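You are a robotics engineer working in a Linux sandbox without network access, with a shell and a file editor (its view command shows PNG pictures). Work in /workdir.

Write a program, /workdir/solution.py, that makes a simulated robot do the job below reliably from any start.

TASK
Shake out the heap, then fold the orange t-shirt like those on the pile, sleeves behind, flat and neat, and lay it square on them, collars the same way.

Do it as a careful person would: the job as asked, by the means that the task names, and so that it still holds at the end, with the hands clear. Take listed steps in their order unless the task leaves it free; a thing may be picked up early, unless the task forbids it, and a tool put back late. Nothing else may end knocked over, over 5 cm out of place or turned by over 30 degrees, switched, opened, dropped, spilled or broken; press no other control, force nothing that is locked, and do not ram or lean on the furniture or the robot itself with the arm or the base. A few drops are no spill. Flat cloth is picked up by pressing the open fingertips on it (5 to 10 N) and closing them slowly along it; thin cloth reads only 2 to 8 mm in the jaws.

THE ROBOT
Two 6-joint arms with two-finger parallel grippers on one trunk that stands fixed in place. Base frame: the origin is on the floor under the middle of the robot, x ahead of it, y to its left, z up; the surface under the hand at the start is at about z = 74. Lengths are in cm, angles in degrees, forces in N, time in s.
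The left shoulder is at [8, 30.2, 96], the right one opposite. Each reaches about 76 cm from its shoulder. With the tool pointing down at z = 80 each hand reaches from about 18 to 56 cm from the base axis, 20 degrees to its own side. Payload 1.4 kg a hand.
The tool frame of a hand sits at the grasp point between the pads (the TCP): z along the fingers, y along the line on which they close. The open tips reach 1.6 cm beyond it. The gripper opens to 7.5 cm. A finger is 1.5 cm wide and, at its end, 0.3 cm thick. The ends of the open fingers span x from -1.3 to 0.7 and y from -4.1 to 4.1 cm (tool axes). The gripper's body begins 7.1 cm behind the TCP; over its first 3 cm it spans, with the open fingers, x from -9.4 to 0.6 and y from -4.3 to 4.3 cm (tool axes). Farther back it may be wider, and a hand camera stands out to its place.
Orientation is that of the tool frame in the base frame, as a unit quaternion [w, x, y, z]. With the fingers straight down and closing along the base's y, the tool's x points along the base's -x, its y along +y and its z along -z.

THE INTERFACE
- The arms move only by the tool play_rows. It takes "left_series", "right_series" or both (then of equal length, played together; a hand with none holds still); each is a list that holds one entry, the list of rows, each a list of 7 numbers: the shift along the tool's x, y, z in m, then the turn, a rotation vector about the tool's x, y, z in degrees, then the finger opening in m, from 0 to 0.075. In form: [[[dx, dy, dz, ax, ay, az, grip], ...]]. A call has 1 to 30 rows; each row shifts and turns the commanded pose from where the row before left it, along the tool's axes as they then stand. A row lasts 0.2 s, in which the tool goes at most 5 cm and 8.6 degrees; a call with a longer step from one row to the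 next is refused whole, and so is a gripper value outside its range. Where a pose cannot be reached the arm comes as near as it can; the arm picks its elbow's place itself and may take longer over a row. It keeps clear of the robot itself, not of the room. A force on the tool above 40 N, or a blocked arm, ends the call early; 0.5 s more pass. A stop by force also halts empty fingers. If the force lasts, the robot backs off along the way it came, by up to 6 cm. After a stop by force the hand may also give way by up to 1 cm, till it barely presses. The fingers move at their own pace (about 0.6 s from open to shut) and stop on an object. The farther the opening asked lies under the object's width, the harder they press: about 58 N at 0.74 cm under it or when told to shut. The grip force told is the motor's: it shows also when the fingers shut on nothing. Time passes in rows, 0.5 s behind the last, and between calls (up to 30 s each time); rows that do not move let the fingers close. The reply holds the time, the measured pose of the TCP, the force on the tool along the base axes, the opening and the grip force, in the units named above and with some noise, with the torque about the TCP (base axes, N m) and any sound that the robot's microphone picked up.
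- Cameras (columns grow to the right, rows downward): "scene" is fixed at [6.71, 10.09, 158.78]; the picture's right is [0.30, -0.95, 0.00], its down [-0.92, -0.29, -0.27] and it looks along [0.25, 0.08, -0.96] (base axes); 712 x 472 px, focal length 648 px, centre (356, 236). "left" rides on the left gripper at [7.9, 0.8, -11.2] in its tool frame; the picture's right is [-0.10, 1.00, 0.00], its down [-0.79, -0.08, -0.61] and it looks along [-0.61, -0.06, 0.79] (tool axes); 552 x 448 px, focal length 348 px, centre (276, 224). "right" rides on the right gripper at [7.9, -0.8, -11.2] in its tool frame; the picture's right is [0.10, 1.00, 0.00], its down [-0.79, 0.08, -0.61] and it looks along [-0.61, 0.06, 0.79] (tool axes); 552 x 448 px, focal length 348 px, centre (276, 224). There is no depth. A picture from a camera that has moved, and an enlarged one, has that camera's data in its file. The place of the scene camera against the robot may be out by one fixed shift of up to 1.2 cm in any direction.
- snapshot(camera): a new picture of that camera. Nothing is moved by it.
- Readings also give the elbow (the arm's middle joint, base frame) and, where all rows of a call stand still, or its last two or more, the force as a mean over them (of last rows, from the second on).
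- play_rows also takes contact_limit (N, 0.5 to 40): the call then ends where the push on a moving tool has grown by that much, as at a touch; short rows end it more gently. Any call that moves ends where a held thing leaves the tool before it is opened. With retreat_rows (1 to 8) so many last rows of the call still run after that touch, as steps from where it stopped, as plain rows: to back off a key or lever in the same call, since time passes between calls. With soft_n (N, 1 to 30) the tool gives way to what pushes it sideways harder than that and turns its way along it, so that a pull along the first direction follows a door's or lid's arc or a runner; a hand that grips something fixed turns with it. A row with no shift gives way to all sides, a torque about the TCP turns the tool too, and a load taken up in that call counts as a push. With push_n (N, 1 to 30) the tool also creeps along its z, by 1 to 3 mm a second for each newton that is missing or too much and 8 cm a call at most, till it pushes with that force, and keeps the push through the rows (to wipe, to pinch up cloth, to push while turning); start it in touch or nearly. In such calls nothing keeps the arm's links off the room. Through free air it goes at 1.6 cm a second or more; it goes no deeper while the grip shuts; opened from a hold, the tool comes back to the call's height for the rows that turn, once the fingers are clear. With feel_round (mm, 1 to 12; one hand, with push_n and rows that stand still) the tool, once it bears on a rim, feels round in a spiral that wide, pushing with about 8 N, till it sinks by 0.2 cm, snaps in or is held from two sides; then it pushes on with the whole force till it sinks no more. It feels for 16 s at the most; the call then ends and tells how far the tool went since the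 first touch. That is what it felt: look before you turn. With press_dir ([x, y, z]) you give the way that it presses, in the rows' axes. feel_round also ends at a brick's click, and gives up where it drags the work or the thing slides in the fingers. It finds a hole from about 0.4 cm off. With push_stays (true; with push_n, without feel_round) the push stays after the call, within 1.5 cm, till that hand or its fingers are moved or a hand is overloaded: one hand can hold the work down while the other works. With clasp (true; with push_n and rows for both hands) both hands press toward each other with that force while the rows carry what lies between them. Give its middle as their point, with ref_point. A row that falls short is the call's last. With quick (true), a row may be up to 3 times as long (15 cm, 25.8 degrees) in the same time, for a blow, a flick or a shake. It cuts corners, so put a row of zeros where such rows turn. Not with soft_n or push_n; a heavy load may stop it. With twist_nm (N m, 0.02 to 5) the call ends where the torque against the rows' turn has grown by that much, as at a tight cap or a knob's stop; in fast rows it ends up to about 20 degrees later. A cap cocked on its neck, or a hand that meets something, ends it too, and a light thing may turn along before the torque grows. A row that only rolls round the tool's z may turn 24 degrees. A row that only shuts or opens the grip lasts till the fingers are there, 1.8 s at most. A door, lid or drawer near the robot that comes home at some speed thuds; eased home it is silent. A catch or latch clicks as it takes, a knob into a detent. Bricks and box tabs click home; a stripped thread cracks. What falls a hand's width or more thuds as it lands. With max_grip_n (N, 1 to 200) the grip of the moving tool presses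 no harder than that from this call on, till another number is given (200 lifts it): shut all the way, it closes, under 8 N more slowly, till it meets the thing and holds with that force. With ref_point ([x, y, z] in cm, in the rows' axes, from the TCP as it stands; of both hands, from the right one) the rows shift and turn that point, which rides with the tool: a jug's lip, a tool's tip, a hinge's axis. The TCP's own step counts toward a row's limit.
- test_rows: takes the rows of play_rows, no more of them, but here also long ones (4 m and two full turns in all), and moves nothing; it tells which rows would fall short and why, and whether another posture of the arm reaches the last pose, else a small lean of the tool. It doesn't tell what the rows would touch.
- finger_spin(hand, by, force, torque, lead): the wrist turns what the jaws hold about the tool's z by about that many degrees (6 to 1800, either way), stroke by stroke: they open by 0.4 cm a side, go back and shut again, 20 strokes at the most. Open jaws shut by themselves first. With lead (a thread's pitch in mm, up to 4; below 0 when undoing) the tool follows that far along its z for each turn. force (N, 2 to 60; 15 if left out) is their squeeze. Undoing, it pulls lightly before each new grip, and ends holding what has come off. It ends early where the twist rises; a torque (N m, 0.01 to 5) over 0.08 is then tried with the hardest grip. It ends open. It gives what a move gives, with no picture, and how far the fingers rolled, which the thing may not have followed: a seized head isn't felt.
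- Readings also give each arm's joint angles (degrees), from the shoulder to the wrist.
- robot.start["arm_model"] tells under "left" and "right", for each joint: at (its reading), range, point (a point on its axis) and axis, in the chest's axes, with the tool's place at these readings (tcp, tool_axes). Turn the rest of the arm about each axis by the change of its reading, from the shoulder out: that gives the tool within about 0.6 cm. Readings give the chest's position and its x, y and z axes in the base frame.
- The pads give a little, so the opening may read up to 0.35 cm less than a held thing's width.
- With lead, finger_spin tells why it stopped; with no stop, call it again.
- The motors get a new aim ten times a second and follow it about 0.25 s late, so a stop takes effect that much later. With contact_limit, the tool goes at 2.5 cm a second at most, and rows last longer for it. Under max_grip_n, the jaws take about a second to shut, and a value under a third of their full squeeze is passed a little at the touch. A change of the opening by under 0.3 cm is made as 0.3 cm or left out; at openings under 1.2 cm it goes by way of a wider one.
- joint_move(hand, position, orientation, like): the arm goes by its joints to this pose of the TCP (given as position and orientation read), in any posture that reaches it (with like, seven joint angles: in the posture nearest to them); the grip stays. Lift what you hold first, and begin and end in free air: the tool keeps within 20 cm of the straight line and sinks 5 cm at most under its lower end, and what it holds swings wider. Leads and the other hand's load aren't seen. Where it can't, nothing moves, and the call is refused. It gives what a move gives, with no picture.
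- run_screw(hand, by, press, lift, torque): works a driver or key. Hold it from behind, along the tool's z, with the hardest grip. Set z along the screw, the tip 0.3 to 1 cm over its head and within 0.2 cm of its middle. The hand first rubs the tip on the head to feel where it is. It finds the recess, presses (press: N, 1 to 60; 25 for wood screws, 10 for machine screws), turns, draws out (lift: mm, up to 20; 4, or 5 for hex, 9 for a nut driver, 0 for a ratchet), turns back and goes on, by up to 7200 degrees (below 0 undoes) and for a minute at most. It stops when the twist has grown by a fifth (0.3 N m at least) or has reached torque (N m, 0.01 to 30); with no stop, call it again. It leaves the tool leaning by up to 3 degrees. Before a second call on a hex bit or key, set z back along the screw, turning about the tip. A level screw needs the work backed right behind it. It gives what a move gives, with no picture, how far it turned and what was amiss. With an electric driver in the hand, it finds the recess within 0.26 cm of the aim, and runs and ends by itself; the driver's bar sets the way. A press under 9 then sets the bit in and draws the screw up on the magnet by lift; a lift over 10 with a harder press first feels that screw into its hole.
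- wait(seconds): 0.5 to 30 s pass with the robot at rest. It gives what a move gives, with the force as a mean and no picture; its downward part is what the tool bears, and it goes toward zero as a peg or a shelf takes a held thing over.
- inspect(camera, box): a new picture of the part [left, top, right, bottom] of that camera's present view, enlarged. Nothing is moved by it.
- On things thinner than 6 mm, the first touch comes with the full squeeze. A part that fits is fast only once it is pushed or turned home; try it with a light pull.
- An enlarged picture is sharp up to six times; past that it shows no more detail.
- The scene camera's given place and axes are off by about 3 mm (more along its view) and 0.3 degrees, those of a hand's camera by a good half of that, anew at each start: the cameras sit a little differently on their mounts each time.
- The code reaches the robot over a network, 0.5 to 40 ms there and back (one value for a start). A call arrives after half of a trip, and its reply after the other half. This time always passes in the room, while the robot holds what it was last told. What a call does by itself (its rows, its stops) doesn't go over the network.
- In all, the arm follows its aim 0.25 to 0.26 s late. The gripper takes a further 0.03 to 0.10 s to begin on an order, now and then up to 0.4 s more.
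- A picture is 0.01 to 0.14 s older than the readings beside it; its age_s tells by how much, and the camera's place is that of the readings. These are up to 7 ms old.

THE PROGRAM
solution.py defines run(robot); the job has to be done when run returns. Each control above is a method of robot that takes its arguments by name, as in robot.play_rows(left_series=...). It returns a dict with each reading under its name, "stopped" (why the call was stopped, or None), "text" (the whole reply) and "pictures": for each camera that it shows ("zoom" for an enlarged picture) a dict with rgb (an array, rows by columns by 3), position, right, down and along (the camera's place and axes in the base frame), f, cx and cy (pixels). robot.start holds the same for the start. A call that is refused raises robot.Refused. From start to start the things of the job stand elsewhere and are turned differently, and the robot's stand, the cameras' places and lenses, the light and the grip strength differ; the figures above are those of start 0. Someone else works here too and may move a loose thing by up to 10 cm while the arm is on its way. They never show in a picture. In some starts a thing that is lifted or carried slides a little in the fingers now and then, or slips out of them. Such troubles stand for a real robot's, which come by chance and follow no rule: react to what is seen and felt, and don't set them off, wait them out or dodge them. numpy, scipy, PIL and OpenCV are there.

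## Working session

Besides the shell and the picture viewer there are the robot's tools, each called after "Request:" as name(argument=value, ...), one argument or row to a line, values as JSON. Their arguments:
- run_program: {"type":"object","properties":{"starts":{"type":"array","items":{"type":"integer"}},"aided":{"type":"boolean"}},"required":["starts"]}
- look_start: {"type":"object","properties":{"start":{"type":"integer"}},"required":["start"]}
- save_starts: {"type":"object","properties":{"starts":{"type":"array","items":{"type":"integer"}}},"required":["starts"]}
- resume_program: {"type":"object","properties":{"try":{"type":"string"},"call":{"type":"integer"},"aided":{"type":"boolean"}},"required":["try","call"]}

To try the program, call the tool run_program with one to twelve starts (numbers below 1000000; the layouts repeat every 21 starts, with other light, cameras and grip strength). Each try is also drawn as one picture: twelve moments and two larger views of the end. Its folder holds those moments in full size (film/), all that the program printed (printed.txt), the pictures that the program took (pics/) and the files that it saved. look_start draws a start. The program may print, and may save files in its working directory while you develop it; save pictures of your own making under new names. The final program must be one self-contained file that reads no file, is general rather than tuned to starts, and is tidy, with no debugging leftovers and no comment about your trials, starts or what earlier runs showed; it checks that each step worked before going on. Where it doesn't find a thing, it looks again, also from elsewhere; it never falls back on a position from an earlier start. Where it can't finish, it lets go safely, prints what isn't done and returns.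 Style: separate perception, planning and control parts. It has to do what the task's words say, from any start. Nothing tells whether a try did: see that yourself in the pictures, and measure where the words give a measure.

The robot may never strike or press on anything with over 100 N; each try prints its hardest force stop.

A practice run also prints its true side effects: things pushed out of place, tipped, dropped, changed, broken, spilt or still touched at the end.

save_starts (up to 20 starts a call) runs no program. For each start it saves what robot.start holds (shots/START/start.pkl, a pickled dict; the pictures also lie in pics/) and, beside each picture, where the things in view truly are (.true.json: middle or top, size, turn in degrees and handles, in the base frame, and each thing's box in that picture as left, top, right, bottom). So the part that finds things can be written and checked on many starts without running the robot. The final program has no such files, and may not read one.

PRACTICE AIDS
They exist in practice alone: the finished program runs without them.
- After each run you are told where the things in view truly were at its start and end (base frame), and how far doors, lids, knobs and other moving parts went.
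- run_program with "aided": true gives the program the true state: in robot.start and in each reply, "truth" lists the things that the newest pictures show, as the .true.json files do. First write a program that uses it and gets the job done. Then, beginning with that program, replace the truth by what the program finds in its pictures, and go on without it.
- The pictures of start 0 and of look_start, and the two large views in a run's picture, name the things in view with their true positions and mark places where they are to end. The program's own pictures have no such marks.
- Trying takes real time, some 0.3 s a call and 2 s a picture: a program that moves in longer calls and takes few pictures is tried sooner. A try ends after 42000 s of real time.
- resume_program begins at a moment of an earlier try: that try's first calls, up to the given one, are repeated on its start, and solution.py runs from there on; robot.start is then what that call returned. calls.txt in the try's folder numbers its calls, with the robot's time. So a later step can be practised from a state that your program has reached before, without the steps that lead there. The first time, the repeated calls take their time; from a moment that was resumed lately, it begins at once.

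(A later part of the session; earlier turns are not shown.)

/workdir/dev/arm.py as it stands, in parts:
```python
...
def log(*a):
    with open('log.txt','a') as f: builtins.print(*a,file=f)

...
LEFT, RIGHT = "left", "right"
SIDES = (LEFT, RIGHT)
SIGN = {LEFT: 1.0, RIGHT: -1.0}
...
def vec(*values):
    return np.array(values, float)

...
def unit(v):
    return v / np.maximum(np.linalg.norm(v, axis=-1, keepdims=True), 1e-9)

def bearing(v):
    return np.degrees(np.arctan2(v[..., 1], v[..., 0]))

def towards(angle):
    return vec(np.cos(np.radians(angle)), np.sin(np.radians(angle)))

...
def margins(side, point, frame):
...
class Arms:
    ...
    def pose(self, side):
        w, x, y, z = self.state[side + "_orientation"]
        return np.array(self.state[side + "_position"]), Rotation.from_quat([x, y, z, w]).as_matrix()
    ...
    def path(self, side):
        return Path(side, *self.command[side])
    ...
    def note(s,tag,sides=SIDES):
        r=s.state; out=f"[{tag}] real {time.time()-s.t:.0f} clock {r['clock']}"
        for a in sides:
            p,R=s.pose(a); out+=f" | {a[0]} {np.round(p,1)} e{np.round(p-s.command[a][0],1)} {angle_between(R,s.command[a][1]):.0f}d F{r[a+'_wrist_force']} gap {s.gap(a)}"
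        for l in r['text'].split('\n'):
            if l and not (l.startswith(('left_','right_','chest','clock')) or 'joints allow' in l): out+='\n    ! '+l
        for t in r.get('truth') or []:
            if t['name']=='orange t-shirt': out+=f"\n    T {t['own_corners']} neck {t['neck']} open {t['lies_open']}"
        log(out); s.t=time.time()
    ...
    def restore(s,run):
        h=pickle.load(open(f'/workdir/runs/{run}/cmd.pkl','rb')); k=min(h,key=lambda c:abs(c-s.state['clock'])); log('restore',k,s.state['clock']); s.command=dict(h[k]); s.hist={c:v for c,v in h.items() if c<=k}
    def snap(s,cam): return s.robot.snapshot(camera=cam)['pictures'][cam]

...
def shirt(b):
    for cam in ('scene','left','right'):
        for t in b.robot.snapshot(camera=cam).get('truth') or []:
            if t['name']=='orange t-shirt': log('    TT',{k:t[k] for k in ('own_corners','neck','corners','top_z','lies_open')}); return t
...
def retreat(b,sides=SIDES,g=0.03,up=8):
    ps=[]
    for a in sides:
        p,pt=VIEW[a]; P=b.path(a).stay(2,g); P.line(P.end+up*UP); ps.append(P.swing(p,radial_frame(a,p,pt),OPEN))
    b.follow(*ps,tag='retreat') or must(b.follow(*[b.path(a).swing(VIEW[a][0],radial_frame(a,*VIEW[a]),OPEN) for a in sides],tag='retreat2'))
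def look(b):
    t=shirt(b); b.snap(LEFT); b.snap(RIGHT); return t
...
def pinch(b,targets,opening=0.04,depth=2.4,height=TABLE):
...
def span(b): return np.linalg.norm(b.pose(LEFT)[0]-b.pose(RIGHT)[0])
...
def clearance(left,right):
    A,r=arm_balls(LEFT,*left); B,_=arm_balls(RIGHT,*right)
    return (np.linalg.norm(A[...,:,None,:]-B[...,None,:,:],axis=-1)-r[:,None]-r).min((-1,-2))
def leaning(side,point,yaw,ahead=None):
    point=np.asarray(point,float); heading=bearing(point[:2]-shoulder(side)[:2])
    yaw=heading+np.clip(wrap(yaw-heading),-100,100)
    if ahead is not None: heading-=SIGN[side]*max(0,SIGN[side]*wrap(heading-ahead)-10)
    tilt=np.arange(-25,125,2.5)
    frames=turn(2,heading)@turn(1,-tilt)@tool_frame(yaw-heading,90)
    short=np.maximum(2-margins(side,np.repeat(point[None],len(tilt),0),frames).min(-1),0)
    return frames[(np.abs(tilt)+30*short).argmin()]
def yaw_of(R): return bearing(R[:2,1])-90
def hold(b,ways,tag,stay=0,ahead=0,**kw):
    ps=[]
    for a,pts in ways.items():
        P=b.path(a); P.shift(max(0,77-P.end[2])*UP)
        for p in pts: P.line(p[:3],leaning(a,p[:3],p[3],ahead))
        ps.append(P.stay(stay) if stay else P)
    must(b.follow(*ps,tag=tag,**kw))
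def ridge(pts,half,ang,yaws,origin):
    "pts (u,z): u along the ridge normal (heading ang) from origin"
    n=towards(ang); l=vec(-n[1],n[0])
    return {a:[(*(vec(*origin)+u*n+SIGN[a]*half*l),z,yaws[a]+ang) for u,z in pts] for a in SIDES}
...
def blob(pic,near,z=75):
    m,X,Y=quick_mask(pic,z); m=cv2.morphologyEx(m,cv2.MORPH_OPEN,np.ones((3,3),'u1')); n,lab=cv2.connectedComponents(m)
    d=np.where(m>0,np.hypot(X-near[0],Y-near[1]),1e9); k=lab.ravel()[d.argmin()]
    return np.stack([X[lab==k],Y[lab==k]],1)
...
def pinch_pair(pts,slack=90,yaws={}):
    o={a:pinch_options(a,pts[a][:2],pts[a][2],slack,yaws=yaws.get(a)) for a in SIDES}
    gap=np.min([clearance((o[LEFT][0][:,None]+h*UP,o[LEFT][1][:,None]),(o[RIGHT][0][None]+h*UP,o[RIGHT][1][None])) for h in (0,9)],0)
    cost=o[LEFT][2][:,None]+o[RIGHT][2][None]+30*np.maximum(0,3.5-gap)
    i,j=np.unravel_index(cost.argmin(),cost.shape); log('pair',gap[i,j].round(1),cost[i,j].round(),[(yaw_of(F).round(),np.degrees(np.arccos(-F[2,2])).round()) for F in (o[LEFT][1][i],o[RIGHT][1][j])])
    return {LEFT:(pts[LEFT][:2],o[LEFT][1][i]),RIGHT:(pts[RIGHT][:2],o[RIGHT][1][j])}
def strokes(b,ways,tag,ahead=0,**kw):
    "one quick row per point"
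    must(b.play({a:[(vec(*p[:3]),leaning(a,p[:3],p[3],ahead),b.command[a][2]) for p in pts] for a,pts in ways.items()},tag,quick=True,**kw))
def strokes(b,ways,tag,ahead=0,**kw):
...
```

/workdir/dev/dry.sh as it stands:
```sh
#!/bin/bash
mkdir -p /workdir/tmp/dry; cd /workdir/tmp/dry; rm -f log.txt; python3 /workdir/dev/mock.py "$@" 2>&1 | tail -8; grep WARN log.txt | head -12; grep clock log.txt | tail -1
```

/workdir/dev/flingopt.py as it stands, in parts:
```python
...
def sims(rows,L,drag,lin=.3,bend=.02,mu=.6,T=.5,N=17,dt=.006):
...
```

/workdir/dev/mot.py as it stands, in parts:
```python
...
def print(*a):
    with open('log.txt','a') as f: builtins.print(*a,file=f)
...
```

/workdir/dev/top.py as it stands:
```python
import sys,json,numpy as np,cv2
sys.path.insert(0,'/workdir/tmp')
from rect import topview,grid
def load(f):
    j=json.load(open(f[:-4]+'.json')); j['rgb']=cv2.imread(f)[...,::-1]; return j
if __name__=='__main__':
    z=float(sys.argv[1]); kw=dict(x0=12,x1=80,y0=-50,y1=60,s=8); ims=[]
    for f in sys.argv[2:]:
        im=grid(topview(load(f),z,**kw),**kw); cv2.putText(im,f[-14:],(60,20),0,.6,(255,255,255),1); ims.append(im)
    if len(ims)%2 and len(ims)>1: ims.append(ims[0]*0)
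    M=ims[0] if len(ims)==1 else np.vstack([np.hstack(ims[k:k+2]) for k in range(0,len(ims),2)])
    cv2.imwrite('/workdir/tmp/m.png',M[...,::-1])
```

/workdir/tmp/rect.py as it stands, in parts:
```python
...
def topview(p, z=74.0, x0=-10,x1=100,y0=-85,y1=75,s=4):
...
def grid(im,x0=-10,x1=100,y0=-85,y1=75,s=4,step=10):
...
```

View /workdir/runs/028_start13/film.png

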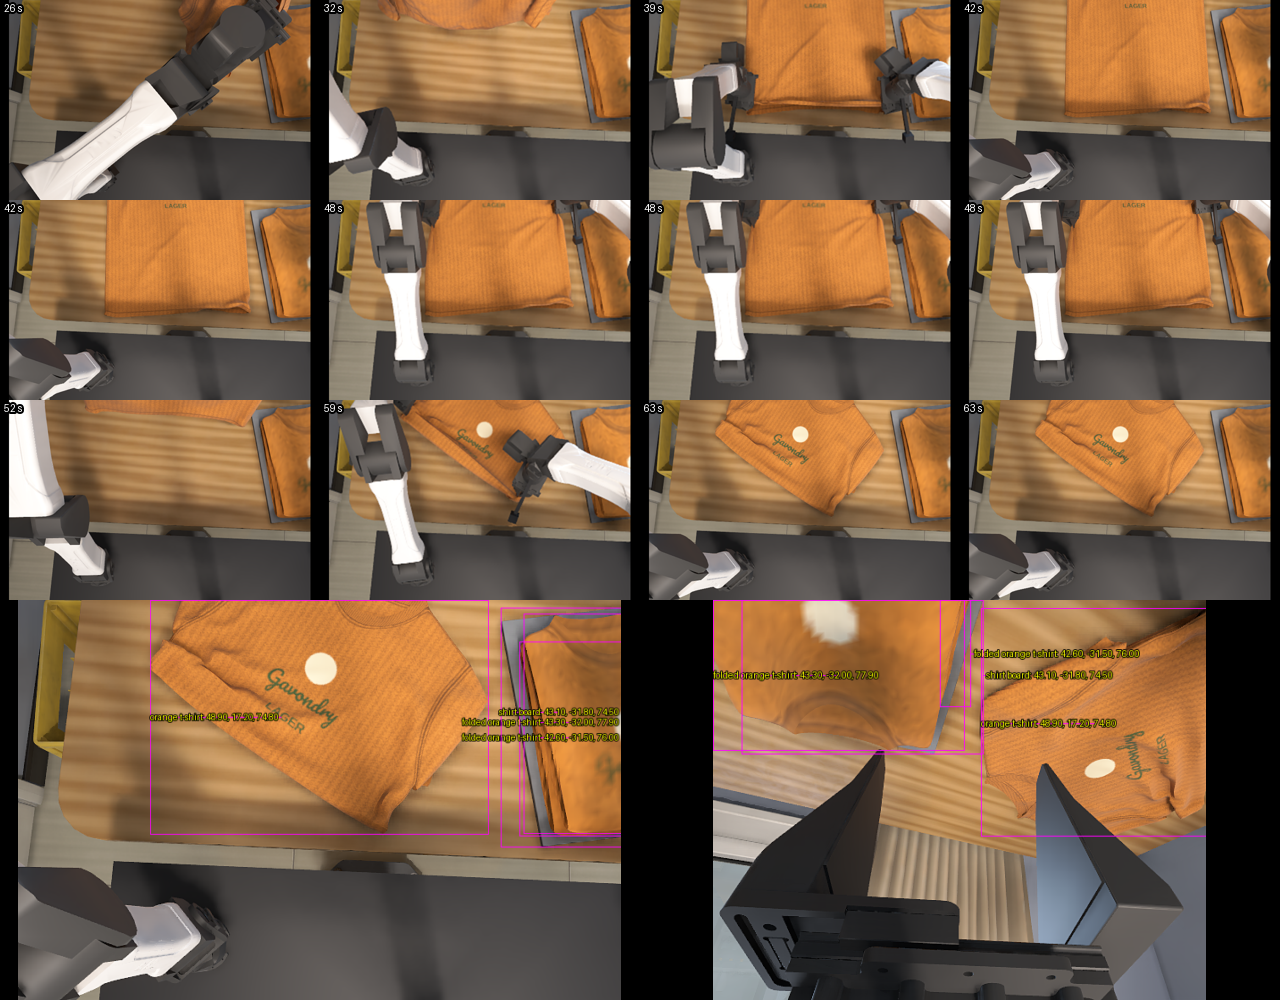

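```bash
cd /workdir
sed -i 's/x1=80/x1=96/; s/s=8)/s=7)/' dev/top.py; python dev/top.py 74.7 runs/028_start13/pics/{032_scene,033_left,048_scene,049_left,034_right,050_right}.png
```

```text
(no output)
```

View /workdir/tmp/m.png

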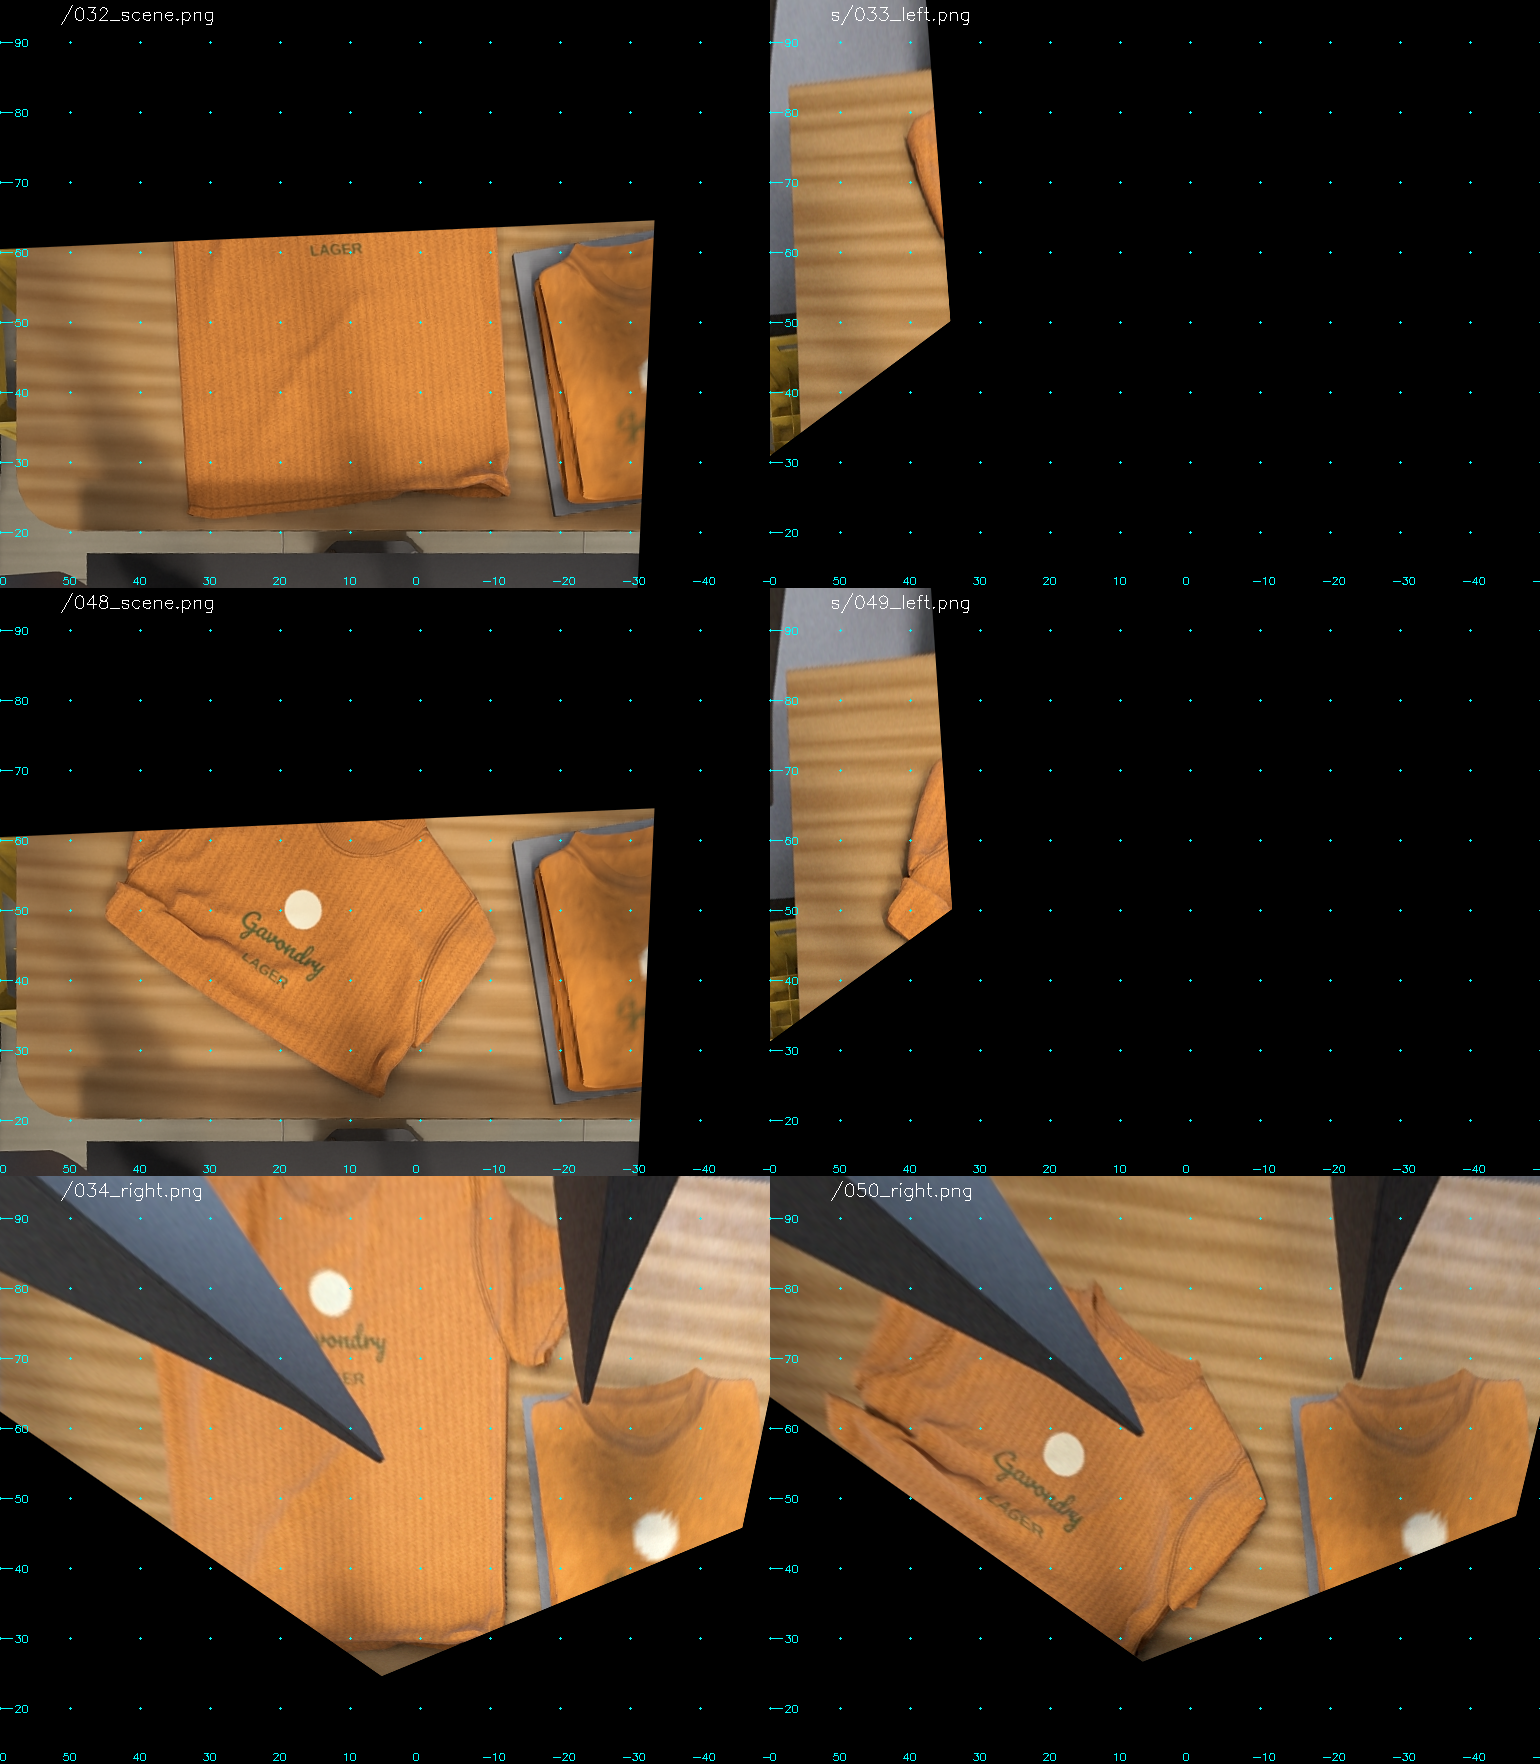

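```bash
cd /workdir && python - <<'E'
import sys; sys.path.insert(0,'dev')
src=open('dev/flingopt.py').read().split("zs=np.arange")[0]; exec(src)
def test(rows):
    out=[]
    R=np.array(rows,float)
    for L in (38.5,31):
        for drag in (.017,.03):
            # position of the end when the rows are over
            P=sims(R[None],np.array([L]),np.array([drag]),N=13)[0]
            out.append(round(P[-1,0]-R[-1,0]-L,1))
    return out
for name,rows in dict(
  a=[(20,118),(34,118),(40,118),(40,116),(32,108),(24,100),(16,93)],
  b=[(12,118),(26,118),(38,118),(38,117),(34,109),(26,100),(18,93)],
  c=[(12,118),(26,118),(38,118),(38,118),(28,110),(20,101),(16,94)],
  d=[(12,118),(26,118),(38,118),(34,116),(28,107),(22,99),(16,93)],
  e=[(38,118),(26,113),(18,103),(14,95)],
  f=[(10,118),(24,117),(38,118),(38,119),(36,107),(28,98),(20,93)],
 ).items():
    R=np.array(rows,float); print(name,[ (sims(R[None],np.array([L]),np.array([d]),N=13)[0][-1,0]-L).round(1) for L in (38.5,31) for d in (.017,.03)])
E
```

```text
a [np.float64(0.5), np.float64(2.4), np.float64(-3.0), np.float64(-0.4)]
b [np.float64(2.8), np.float64(4.6), np.float64(-0.9), np.float64(1.5)]
c [np.float64(-4.5), np.float64(-2.1), np.float64(-9.0), np.float64(-5.1)]
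d [np.float64(0.2), np.float64(2.1), np.float64(-4.5), np.float64(-1.6)]
e [np.float64(-6.6), np.float64(-5.4), np.float64(-8.5), np.float64(-6.9)]
f [np.float64(5.9), np.float64(7.7), np.float64(1.9), np.float64(4.0)]
```

```bash
cd /workdir && cat > tmp/kopt.py <<'E'
import sys; sys.path.insert(0,'dev')
src=open('dev/flingopt.py').read().split("zs=np.arange")[0]; exec(src)
def legal(R):
    R=R.copy(); R[:,0]=(10,119)
    for i in range(1,R.shape[1]):
        R[:,i,1]=np.clip(R[:,i,1],88,121); R[:,i,0]=np.clip(R[:,i,0],0,37)
        d=R[:,i]-R[:,i-1]; R[:,i]=R[:,i-1]+d*np.minimum(1,14/np.maximum(np.linalg.norm(d,axis=1,keepdims=True),1e-9))
    return R
cs=[(38,.017),(40,.03),(30,.017),(32,.03)]
def score(R):
    tail=R[:,-1:]+np.linspace(0,1,4)[1:,None]*(np.array([0,77.])-R[:,-1:]); F=np.concatenate([R,tail],1); Ls=np.repeat([c[0] for c in cs],len(R))*1.
    # continue dragging only to u=7: surplus left there
    F[:,-3:,0]=np.maximum(F[:,-3:,0],7)
    P=sims(np.concatenate([F]*4),Ls,np.repeat([c[1] for c in cs],len(R)),N=13)
    return (7+Ls-P[:,-1,0]).reshape(4,-1)
m=np.array([(10,119),(24,117),(37,118),(37,119),(36,107),(28,98),(20,92)],float); s=np.full_like(m,2.5); rng=np.random.default_rng(0)
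for it in range(10):
    R=legal(m+s*rng.normal(size=(100,)+m.shape)); R[0]=legal(m[None])[0]; sc=score(R); c=sc.mean(0)+.5*sc.max(0); e=R[np.argsort(c)[:15]]; print(it,sc[:,0].round(1),flush=True); m=e.mean(0); s=.6*s+.4*e.std(0)+.2
print(legal(m[None])[0].round().astype(int).tolist())
E
python tmp/kopt.py
```

```text
0 [2.  2.6 3.8 2. ]
1 [2.8 2.7 1.9 2.9]
2 [1.6 1.4 0.8 1.6]
3 [0.8 0.6 0.4 0.8]
4 [0.6 0.3 0.5 0.5]
5 [0.4 0.5 0.4 0.5]
6 [0.4 0.4 0.4 0.4]
7 [0.4 0.4 0.4 0.4]
8 [0.3 0.3 0.4 0.4]
9 [0.3 0.4 0.5 0.4]
[[10, 119], [22, 119], [34, 114], [36, 120], [35, 111], [34, 99], [32, 88]]
```

```bash
cd /workdir && cat > solution.py <<'E'
import sys; sys.path.insert(0,'/workdir/dev')
from arm import *
import arm
L,R=LEFT,RIGHT
def run(robot):
    try: go(robot)
    except SystemExit as e: log('ABORT',e)
def go(robot):
    b=Arms(robot); b.restore('028_start13')
    arm.VIEW={L:(vec(30,52,105),72),R:(vec(30,-22,105),72)}
    ca=2.7; ax=towards(ca); lat=towards(ca+90); m=vec(23.6,10.2)
    K={a:m+30.7*ax+SIGN[a]*21.7*lat for a in SIDES}
    tg=pinch_pair({a:(*K[a],ca+90) for a in SIDES}); pinch(b,tg,opening=.05)
    Y={a:yaw_of(tg[a][1])-ca for a in SIDES}; mid=(K[L]+K[R])/2; half=22.1; O=vec(36,22); ph=-25
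    hold(b,{a:ridge([(0,82),(0,105)],half,ca,Y,mid)[a]+ridge([(8,120)],half,ph,Y,O)[a] for a in SIDES},'liftK',stay=5,speed=4,ahead=ph); log('span',span(b)); shirt(b)
    strokes(b,ridge([(20,120),(32,115),(34,121),(33,112),(32,100),(29,89)],half,ph,Y,O),'flingK',ahead=ph)
    hold(b,ridge([(15,81),(3,78.5),(0,77)],half,ph,Y,O),'layK',speed=3.5,ahead=ph)
    p={a:b.pose(a)[0][:2] for a in SIDES}
    retreat(b); t=look(b)
    lat=unit(p[L]-p[R]); ax=vec(lat[1],-lat[0]); ca=bearing(ax); m=(p[L]+p[R])/2
    pts=blob(b.snap('scene'),m+15*ax); u=(pts-m)@ax; w=(pts-m)@lat; e=w[np.abs(u-5)<1.5]; e=e[np.abs(e)<27]; c=(e.min()+e.max())/2; u0=u[np.abs(w-c+14.3)<1].min()
    log('c',c,'w',e.max()-e.min(),'u0',u0,'hem',[(np.round((vec(*h[:2])-m)@ax-u0,1),np.round((vec(*h[:2])-m)@lat-c,1)) for h in t['own_corners']+[t['neck']]])
    B=m+(u0+1.8)*ax+(c-14.3)*lat; A=B+27*ax
    tg=pinch_pair({L:(*B,ca+90),R:(*A,ca+90)},yaws={a:(ca,20) for a in SIDES}); pinch(b,tg,opening=.045); b.snap(L); b.snap(R)
    Y={a:yaw_of(tg[a][1])-ca-90 for a in SIDES}; half=13.8; mid=(A+B)/2
    W={a:ridge([(0,82),(4,100)],half,ca+90,Y,mid)[a]+ridge([(0,116)],half,35,Y,(42,8))[a]+ridge([(34,124)],half,0,Y,(0,10))[a] for a in SIDES}
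    hold(b,W,'liftJ',stay=5,speed=3,ahead=None); log('span',span(b)); shirt(b); b.snap(L); b.snap(R)
    hold(b,ridge([(38,118),(56,105.5)],half,0,Y,(0,10)),'outJ',speed=2.5); shirt(b)
    hold(b,ridge([(52,103),(27,79.5),(26,77.3)],half,0,Y,(0,10)),'layJ',speed=2.5)
    retreat(b); t=look(b)
E
PIC=runs/028_start13/pics/048_scene.png bash dev/dry.sh 13 2>&1 | tail -20; grep -E "pair|^c " tmp/dry/log.txt
```

```text
[retreat] real 0 clock 40.6 | l [ 30.  52. 105.] e[0. 0. 0.] 0d F[-0.2, 0.7, 0.5] gap 7.5 | r [ 30. -22. 105.] e[0. 0. 0.] 0d F[-0.1, 0.0, 0.4] gap 7.5
pair 31.5 19.0 [(np.float64(-1.0), np.float64(0.0)), (np.float64(7.0), np.float64(15.0))]
c 1.7655919806203464 w 49.719905176759184 u0 -4.7312406875243305 hem [(np.float64(-10.2), np.float64(-3.3)), (np.float64(-6.5), np.float64(-3.7)), (np.float64(-6.6), np.float64(-10.7)), (np.float64(-7.0), np.float64(-9.5)), (np.float64(6.6), np.float64(-2.5))]
pair 3.5 42.0 [(np.float64(-34.0), np.float64(0.0)), (np.float64(-12.0), np.float64(23.0))]
```

Request:
resume_program(
  try="028_start13",
  call=27,
  aided=true,
)

```text
start 13: the program ran to its end; ended at 85 s after 26 calls; force stops 0; side effects: none; picture: runs/029_start13/film.png
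truly, at the start (base frame, cm): orange t-shirt middle [31.6, 22.6, 78.6], its own corners (two of the hem, then the upper outer ends) [[21.8, 26.9, 74.2], [25.0, 25.0, 74.1], [22.0, 18.7, 77.0], [22.1, 20.0, 74.4]], the middle of its top edge [37.4, 20.5, 81.9], 12% lying open; folded orange t-shirt middle [43.3, -32.0, 77.9], turned -79.0 degrees; folded orange t-shirt middle [42.6, -31.5, 76.0], turned -82.0 degrees; shirt board middle [43.1, -31.8, 74.5], turned -81.0 degrees
truly, at the end (base frame, cm): orange t-shirt middle [38.7, 11.1, 75.4], its own corners (two of the hem, then the upper outer ends) [[38.1, 3.5, 74.5], [32.8, -1.4, 74.7], [38.1, 0.0, 74.6], [39.1, 10.3, 74.1]], the middle of its top edge [41.4, -9.2, 74.2], 30% lying open; folded orange t-shirt middle [43.3, -32.0, 77.9], turned -79.0 degrees; folded orange t-shirt middle [42.6, -31.5, 76.0], turned -82.0 degrees; shirt board middle [43.1, -31.8, 74.5], turned -81.0 degrees
```

```bash
cd /workdir && cat runs/029_start13/log.txt | cut -c1-230 | grep -v TT; ls runs/029_start13/pics/*.png | xargs -n1 basename | tr '\n' ' '; tail -27 runs/029_start13/calls.txt | tr '\n' ';'
```

```text
restore 41.9 42.0
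pair 31.5 19.0 [(np.float64(-1.0), np.float64(0.0)), (np.float64(7.0), np.float64(15.0))]
[hover] real 2 clock 44.9 | l [53.1 33.5 79.1] e[-0.1  0.2  1. ] 2d F[0.0, 0.0, 0.5] gap 4.98 | r [ 54.5 -10.2  79.7] e[-0.4 -0.1  1.7] 1d F[-0.4, 0.2, 1.2] gap 5.0
    T [[22.3, 33.0, 75.5], [24.9, -12.4, 74.4], [78.9, -20.4, 74.8], [79.0, 34.2, 74.1]] neck [91.2, 13.6, 73.8] open 0.91
[pinch] real 21 clock 47.2 | l [53.7 32.7 75.8] e[ 0.4 -0.5  3.3] 3d F[-0.4, -1.1, 10.3] gap 0.3 | r [56.  -8.2 76.1] e[0.9 1.8 4.7] 5d F[-5.5, -1.6, 11.1] gap 0.23
    T [[22.3, 33.1, 75.4], [25.8, -12.9, 74.5], [77.4, -20.7, 74.8], [78.4, 34.4, 74.1]] neck [90.9, 13.9, 74.1] open 0.9
[liftK] real 40 clock 52.0 | l [ 52.4  38.6 118.2] e[-0.2 -0.1 -1.8] 5d F[3.2, -1.5, 2.1] gap 0.3 | r [ 34.3  -0.6 120. ] e[ 0.3  0.8 -0. ] 1d F[2.2, 0.6, -0.9] gap 0.23
    T [[50.4, 41.4, 87.4], [32.3, -1.3, 88.8], [33.6, -0.7, 93.7], [55.0, 41.1, 98.9]] neck [48.3, 22.0, 85.1] open 0.14
span 43.210642207678426
[flingK] real 13 clock 53.7 | l [71.2 29.6 88.6] e[-0.4 -0.2 -0.4] 3d F[0.0, -1.3, -3.1] gap 0.3 | r [52.8 -9.5 89.1] e[-0.1  0.8  0.1] 3d F[-0.1, 1.4, -1.4] gap 0.23
    T [[84.1, 28.4, 74.2], [70.2, -15.0, 75.2], [61.4, -15.8, 74.1], [76.8, 30.5, 74.2]] neck [85.5, 7.6, 74.2] open 0.35
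[layK] real 24 clock 56.3 | l [44.7 41.1 76.3] e[-0.6 -0.9 -0.7] 4d F[5.3, 0.2, -0.9] gap 0.29 | r [26.9  3.  77.3] e[0.3 1.  0.3] 1d F[3.1, 3.3, -1.4] gap 0.23
    T [[69.8, 32.3, 74.2], [49.5, -10.0, 75.7], [42.5, -9.2, 74.1], [62.6, 35.9, 74.1]] neck [67.3, 11.5, 74.2] open 0.48
[retreat] real 13 clock 59.5 | l [ 30.2  52.3 105.2] e[0.2 0.3 0.2] 1d F[2.7, 0.7, 3.3] gap 7.49 | r [ 30.  -21.3 105.7] e[0.  0.7 0.7] 4d F[1.3, 1.8, 3.3] gap 7.5
    T [[69.8, 32.3, 74.2], [49.5, -10.0, 75.7], [42.5, -9.2, 74.1], [62.6, 35.9, 74.1]] neck [67.3, 11.5, 74.2] open 0.48
c 0.5301582352754437 w 48.31471739723292 u0 -1.7248219249836865 hem [(np.float64(28.2), np.float64(23.1)), (np.float64(27.7), np.float64(-23.8)), (np.float64(21.0), np.float64(-26.0)), (np.float64(20.1), np.float64(23.4)), (np.flo
pair 4.5 34.0 [(np.float64(-25.0), np.float64(15.0)), (np.float64(-25.0), np.float64(30.0))]
[hover] real 6 clock 64.7 | l [29.2 10.  78.8] e[-0.4  0.3  0.7] 3d F[0.1, 0.6, 0.9] gap 4.48 | r [53.3 -1.2 79.9] e[-0.5  0.4  2. ] 1d F[-0.4, 0.5, 0.8] gap 4.5
    T [[69.8, 32.3, 74.2], [49.5, -10.0, 75.7], [42.5, -9.2, 74.1], [62.6, 35.9, 74.1]] neck [67.3, 11.5, 74.2] open 0.48
[pinch] real 18 clock 67.0 | l [31.5  8.5 75.6] e[ 1.5 -1.1  2.3] 3d F[-4.2, 3.2, 13.6] gap 0.74 | r [56.4 -0.  76.7] e[2.3 1.8 6. ] 7d F[1.2, 2.3, 11.6] gap 0.42
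    T [[69.2, 32.5, 74.2], [52.4, -7.9, 75.6], [44.2, -8.8, 74.1], [62.1, 35.7, 74.1]] neck [67.8, 11.8, 74.2] open 0.47
[liftJ] real 59 clock 73.4 | l [ 34.3  23.3 123.4] e[ 0.3 -0.5 -0.7] 3d F[0.0, -2.0, -2.5] gap 0.34 | r [ 34.2  -3.8 124. ] e[0.2 0.  0. ] 1d F[2.1, 0.4, 0.7] gap 0.3
    T [[29.8, 3.8, 84.1], [32.6, -1.4, 113.3], [30.6, 1.4, 105.6], [39.5, 10.8, 74.1]] neck [38.8, -6.2, 105.3] open 0.1
span 27.05894861224286
[outJ] real 36 clock 76.5 | l [ 56.2  23.7 106.1] e[ 0.2 -0.1  0.6] 2d F[-9.0, 0.7, -6.3] gap 0.34 | r [ 54.8  -3.6 106. ] e[-1.2  0.2  0.5] 1d F[-7.2, -2.6, -4.8] gap 0.3
    T [[40.6, 3.5, 75.5], [53.1, -1.1, 95.6], [51.7, 1.6, 87.8], [40.0, 10.2, 74.1]] neck [57.1, -6.7, 87.1] open 0.16
[layJ] real 49 clock 80.4 | l [26.3 23.5 78. ] e[ 0.3 -0.3  0.7] 1d F[0.7, 1.5, 2.5] gap 0.32 | r [26.5 -2.6 78.5] e[0.5 1.2 1.2] 3d F[0.5, -1.0, 1.8] gap 0.3
    T [[38.1, 3.5, 74.5], [32.6, -1.4, 75.0], [38.1, 0.0, 74.6], [39.1, 10.3, 74.1]] neck [41.2, -9.1, 74.2] open 0.29
[retreat] real 17 clock 85.2 | l [ 29.5  52.  105.1] e[-0.5 -0.   0.1] 1d F[-3.4, -3.7, -3.6] gap 7.5 | r [ 29.6 -21.3 104.7] e[-0.4  0.7 -0.3] 3d F[-0.8, 0.8, -2.4] gap 7.47
    T [[38.1, 3.5, 74.5], [32.8, -1.4, 74.7], [38.1, 0.0, 74.6], [39.1, 10.3, 74.1]] neck [41.4, -9.2, 74.2] open 0.3
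036_scene.png 041_scene.png 046_scene.png 047_left.png 048_right.png 049_scene.png 053_left.png 054_right.png 057_scene.png 058_left.png 059_right.png 061_scene.png 065_scene.png 066_left.png 067_right.png 27 42.0 s snapshot;28 44.9 s play_rows;29 47.2 s play_rows;30 52.0 s play_rows;31 52.0 s snapshot;32 53.7 s play_rows;33 56.3 s play_rows;34 59.5 s play_rows;35 59.5 s snapshot;36 59.5 s snapshot;37 59.5 s snapshot;38 59.5 s snapshot;39 64.7 s play_rows;40 67.0 s play_rows;41 67.0 s snapshot;42 67.0 s snapshot;43 73.4 s play_rows;44 73.4 s snapshot;45 73.4 s snapshot;46 73.4 s snapshot;47 76.5 s play_rows;48 76.5 s snapshot;49 80.4 s play_rows;50 85.2 s play_rows;51 85.2 s snapshot;52 85.2 s snapshot;53 85.2 s snapshot;
```

View /workdir/runs/029_start13/film.png

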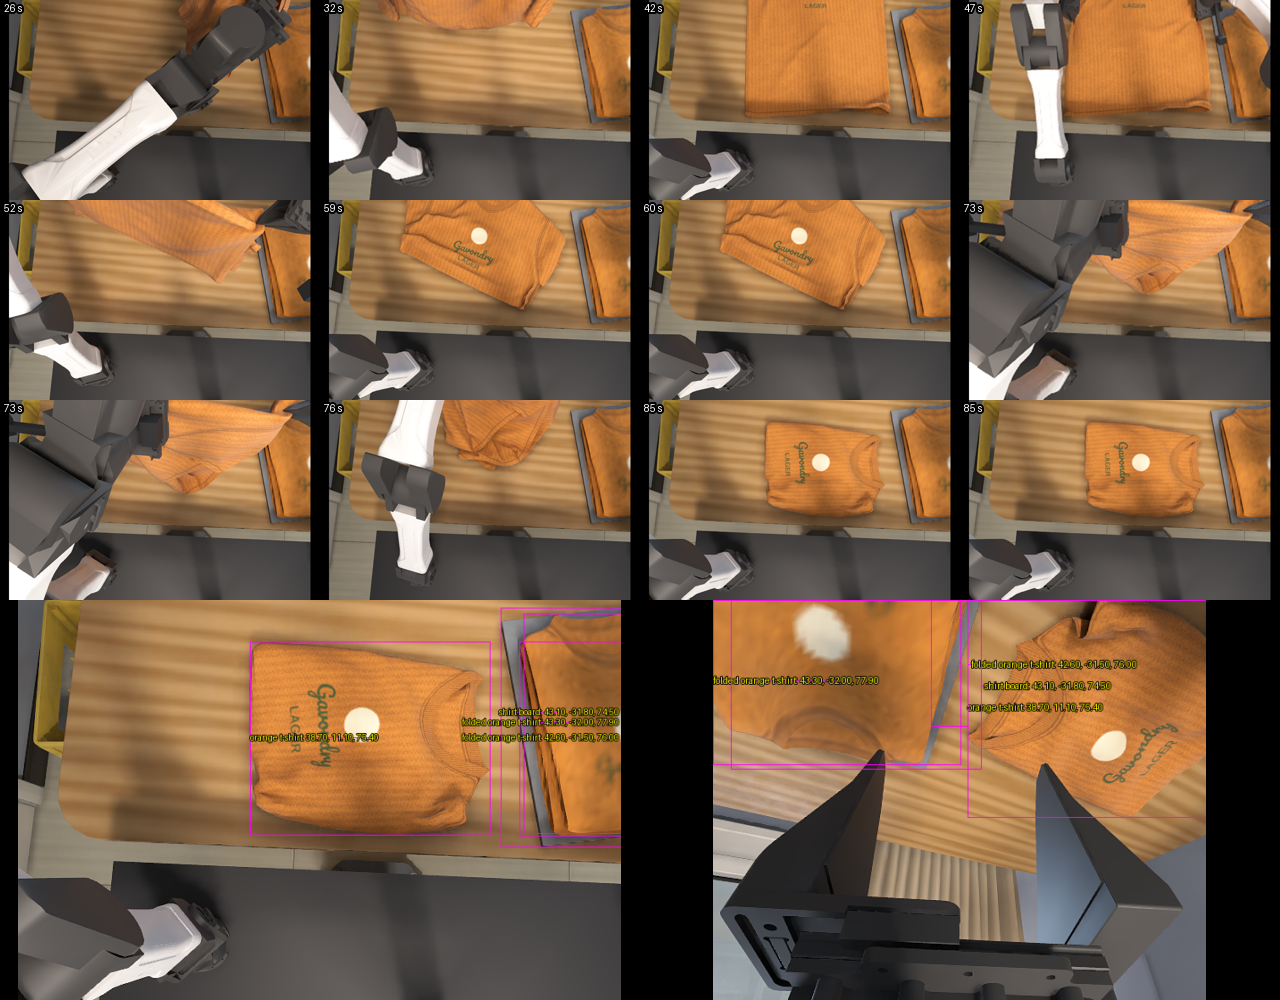

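```bash
cd /workdir
cp solution.py dev/e9.py; cat > dev/top2.py <<'E'
import sys,json,numpy as np,cv2
sys.path.insert(0,'/workdir/dev')
from top import *
z=float(sys.argv[1]); x0,x1,y0,y1,s=map(int,sys.argv[2].split(',')); kw=dict(x0=x0,x1=x1,y0=y0,y1=y1,s=s); ims=[]
for f in sys.argv[3:]:
    im=grid(topview(load(f),z,**kw),**kw); cv2.putText(im,f[-14:],(60,20),0,.6,(255,255,255),1); ims.append(im)
if len(ims)%2 and len(ims)>1: ims.append(ims[0]*0)
M=ims[0] if len(ims)==1 else np.vstack([np.hstack(ims[k:k+2]) for k in range(0,len(ims),2)])
cv2.imwrite('/workdir/tmp/m.png',M[...,::-1])
E
python dev/top2.py 75.2 18,68,-18,48,12 runs/029_start13/pics/{046,065}_scene.png
```

```text
(no output)
```

View /workdir/tmp/m.png

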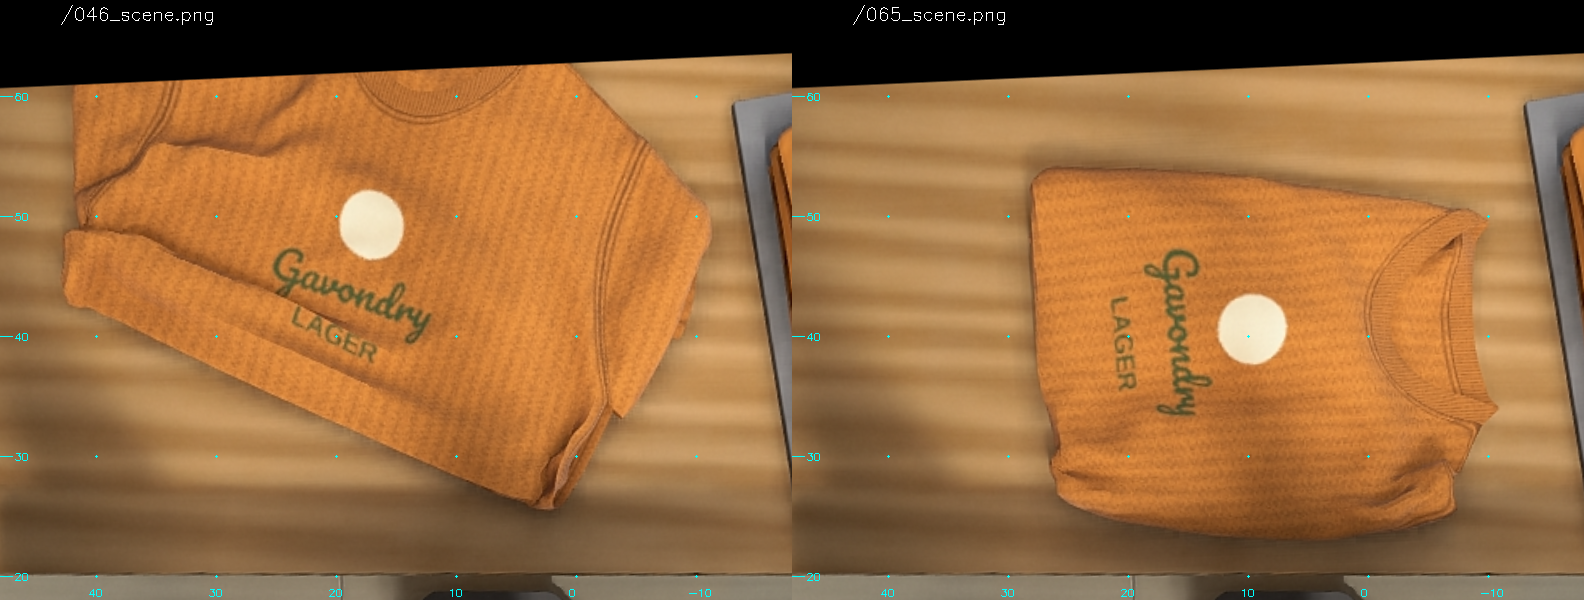

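```bash
cd /workdir && cat > tmp/jpose.py <<'E'
import sys; sys.path.insert(0,'/workdir/dev')
from arm import *
L,R=LEFT,RIGHT
def tilt(F): return np.degrees(np.arccos(-F[2,2]))
for th in (-25,-40,-55,-70,-85):
  for c in ((42,-28),(42,-34),(46,-28),(46,-34),(50,-28),(50,-34)):
    ax=towards(th); lat=towards(th+90); c=vec(*c); out=[]; ok=9; cl=99
    for s,z in ((-6,128),(16,110),(0,95),(-14.3,82)):
        p={L:vec(*(c-16.8*ax+s*lat),z),R:vec(*(c+11*ax+s*lat),z)}
        F={a:leaning(a,p[a],th) for a in SIDES}
        ok=min(ok,*[margins(a,p[a],F[a]).min() for a in SIDES]); g=clearance((p[L],F[L]),(p[R],F[R]))
        out.append(f"{tilt(F[L]):3.0f}/{tilt(F[R]):3.0f} c{g:4.1f}")
    print(th,c,'Kleft',(c-19*ax+15.5*lat).round(),'Kright',(c-19*ax-15.5*lat).round(),f'm{ok:5.1f}',' | '.join(out))
E
python tmp/jpose.py; python - <<'E'
import json
for i in range(21):
    T=json.load(open(f'/workdir/shots/{i}/pics/000_scene.true.json'))['things']
    print(i,[(t['name'][:11],t.get('middle'),t.get('turn',t.get('turned'))) for t in T if t['name'] in('shirt board','orange t-shirt')], [t['name'] for t in T if 'shirt' not in t['name']])
print(T)
E
```

```text
-25 [ 42. -28.] Kleft [31. -6.] Kright [ 18. -34.] m  0.8  85/ 68 c 1.5 |  32/ 48 c 9.2 |  28/ 10 c 1.8 |  40/  0 c 0.1
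-25 [ 42. -34.] Kleft [ 31. -12.] Kright [ 18. -40.] m -4.9  98/ 70 c-1.8 |  40/ 45 c 9.3 |  40/ 13 c 1.9 |  52/  0 c-0.8
-25 [ 46. -28.] Kleft [35. -6.] Kright [ 22. -34.] m  0.1  88/ 72 c 1.7 |  38/ 52 c10.4 |  32/ 20 c 4.4 |  43/  0 c 0.5
-25 [ 46. -34.] Kleft [ 35. -12.] Kright [ 22. -40.] m -3.6 102/ 75 c-1.2 |  45/ 52 c 9.8 |  43/ 20 c 3.1 |  98/  8 c 9.7
-25 [ 50. -28.] Kleft [39. -6.] Kright [ 26. -34.] m  0.4  92/ 78 c 2.5 |  43/ 60 c 9.8 |  35/ 28 c 5.4 |  48/ 10 c 2.9
-25 [ 50. -34.] Kleft [ 39. -12.] Kright [ 26. -40.] m -0.4 108/ 80 c-0.0 |  50/ 60 c 9.3 |  48/ 30 c 5.5 |  90/ 15 c 9.5
-40 [ 42. -28.] Kleft [37. -4.] Kright [ 17. -28.] m -1.4  80/ 65 c 6.0 |  38/ 48 c10.3 |  25/  8 c 6.0 |  28/  0 c 2.0
-40 [ 42. -34.] Kleft [ 37. -10.] Kright [ 17. -34.] m -1.4  90/ 68 c 2.8 |  45/ 48 c11.7 |  35/ 10 c 5.2 |  40/  0 c 0.6
-40 [ 46. -28.] Kleft [41. -4.] Kright [ 21. -28.] m  2.1  82/ 70 c 6.8 |  43/ 55 c12.0 |  28/ 15 c 7.6 |  32/  0 c 3.9
-40 [ 46. -34.] Kleft [ 41. -10.] Kright [ 21. -34.] m -2.5  92/ 70 c 3.4 |  50/ 55 c12.1 |  40/ 18 c 6.9 |  43/  0 c 2.2
-40 [ 50. -28.] Kleft [45. -4.] Kright [ 25. -28.] m  2.0  88/ 72 c 7.4 |  48/ 63 c12.1 |  32/ 23 c 8.4 |  35/  0 c 4.3
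-40 [ 50. -34.] Kleft [ 45. -10.] Kright [ 25. -34.] m -0.0  98/ 75 c 4.2 |  55/ 63 c12.1 |  45/ 25 c 8.0 |  48/  5 c 4.0
-55 [ 42. -28.] Kleft [44. -4.] Kright [ 18. -21.] m -1.2  78/ 60 c10.5 |  45/ 48 c10.8 |  23/  5 c10.0 |  15/  0 c 5.2
-55 [ 42. -34.] Kleft [ 44. -10.] Kright [ 18. -27.] m -1.2  85/ 65 c 7.2 |  52/ 48 c12.2 |  35/  8 c 9.4 |  30/  0 c 3.5
-55 [ 46. -28.] Kleft [48. -4.] Kright [ 22. -21.] m  2.0  80/ 65 c12.1 |  50/ 55 c11.8 |  28/ 10 c 9.8 |  23/  0 c 7.3
-55 [ 46. -34.] Kleft [ 48. -10.] Kright [ 22. -27.] m  2.0  88/ 68 c 8.7 |  58/ 55 c12.5 |  38/ 13 c 9.4 |  35/  0 c 5.6
-55 [ 50. -28.] Kleft [52. -4.] Kright [ 26. -21.] m  2.1  82/ 68 c12.4 |  58/ 63 c12.5 |  32/ 18 c 9.5 |  25/  0 c 9.0
-55 [ 50. -34.] Kleft [ 52. -10.] Kright [ 26. -27.] m  1.9  92/ 70 c 9.7 |  65/ 63 c11.9 |  43/ 23 c10.7 |  38/  0 c 7.4
-70 [ 42. -28.] Kleft [50. -5.] Kright [ 21. -15.] m  2.3  75/ 58 c12.5 |  55/ 45 c10.8 |  23/  0 c10.7 |  10/  0 c 7.4
-70 [ 42. -34.] Kleft [ 50. -11.] Kright [ 21. -21.] m  2.3  82/ 60 c11.7 |  63/ 45 c11.9 |  35/  2 c12.3 |  23/  0 c 7.2
-70 [ 46. -28.] Kleft [54. -5.] Kright [ 25. -15.] m  2.0  78/ 60 c12.3 |  60/ 50 c11.0 |  28/  5 c10.8 |  13/  0 c 8.3
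-70 [ 46. -34.] Kleft [ 54. -11.] Kright [ 25. -21.] m  2.0  85/ 63 c11.6 |  68/ 52 c12.2 |  40/  8 c12.4 |  25/  0 c 9.4
-70 [ 50. -28.] Kleft [58. -5.] Kright [ 29. -15.] m  2.1  82/ 63 c12.1 |  68/ 60 c11.6 |  35/ 10 c11.2 |  18/  0 c10.0
-70 [ 50. -34.] Kleft [ 58. -11.] Kright [ 29. -21.] m  1.9  90/ 65 c11.4 |  75/ 60 c12.9 |  45/ 15 c12.0 |  28/  0 c11.5
-85 [ 42. -28.] Kleft [56. -8.] Kright [ 25. -10.] m  2.0  75/ 55 c13.5 |  65/ 40 c11.0 |  25/  0 c10.3 |   0/  0 c 4.6
-85 [ 42. -34.] Kleft [ 56. -14.] Kright [ 25. -16.] m  3.1  82/ 55 c12.7 |  75/ 43 c11.6 |  38/  0 c12.1 |  15/  0 c 9.1
-85 [ 46. -28.] Kleft [60. -8.] Kright [ 29. -10.] m  2.6  78/ 55 c13.2 |  72/ 48 c10.8 |  32/  0 c11.0 |   5/  0 c 6.2
-85 [ 46. -34.] Kleft [ 60. -14.] Kright [ 29. -16.] m  2.3  85/ 58 c12.8 |  82/ 50 c11.4 |  43/  2 c12.4 |  18/  0 c 9.9
-85 [ 50. -28.] Kleft [64. -8.] Kright [ 33. -10.] m  2.0  80/ 58 c12.8 |  80/ 55 c10.6 |  38/  5 c11.2 |  10/  0 c 7.8
-85 [ 50. -34.] Kleft [ 64. -14.] Kright [ 33. -16.] m  2.3  90/ 60 c12.8 |  98/ 58 c11.6 |  48/  8 c12.6 |  23/  0 c10.4
0 [('orange t-sh', None, None)] []
1 [('orange t-sh', None, None)] []
2 [('orange t-sh', None, None), ('shirt board', None, None)] []
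3 [('orange t-sh', None, None), ('shirt board', None, None)] []
4 [('orange t-sh', None, None)] []
5 [('orange t-sh', None, None), ('shirt board', None, None)] []
6 [('orange t-sh', None, None)] []
7 [('orange t-sh', None, None), ('shirt board', None, None)] []
8 [('orange t-sh', None, None), ('shirt board', None, None)] []
9 [('orange t-sh', None, None), ('shirt board', None, None)] []
10 [('orange t-sh', None, None), ('shirt board', None, None)] []
11 [('orange t-sh', None, None)] []
12 [('orange t-sh', None, None)] []
13 [('orange t-sh', None, None), ('shirt board', None, None)] []
14 [('orange t-sh', None, None), ('shirt board', None, None)] []
15 [('orange t-sh', None, None)] []
16 [('orange t-sh', None, None), ('shirt board', None, None)] []
17 [('orange t-sh', None, None)] []
18 [('orange t-sh', None, None)] []
19 [('orange t-sh', None, None), ('shirt board', None, None)] []
20 [('orange t-sh', None, None)] []
[{'name': 'orange t-shirt', 'centre': [32.4, 16.4, 78.6], 'corners': [[41.9, 6.2, 75.5], [40.4, 25.9, 74.5], [27.8, 28.1, 75.0], [23.7, 7.8, 80.8]], 'top_z': 88.1, 'own_corners': [[42.2, 12.1, 74.2], [39.0, 14.0, 74.1], [42.0, 20.3, 77.0], [41.9, 18.9, 74.4]], 'lies_open': 0.12, 'neck': [26.6, 18.5, 81.9], 'box': [284, 138, 473, 293]}]
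```

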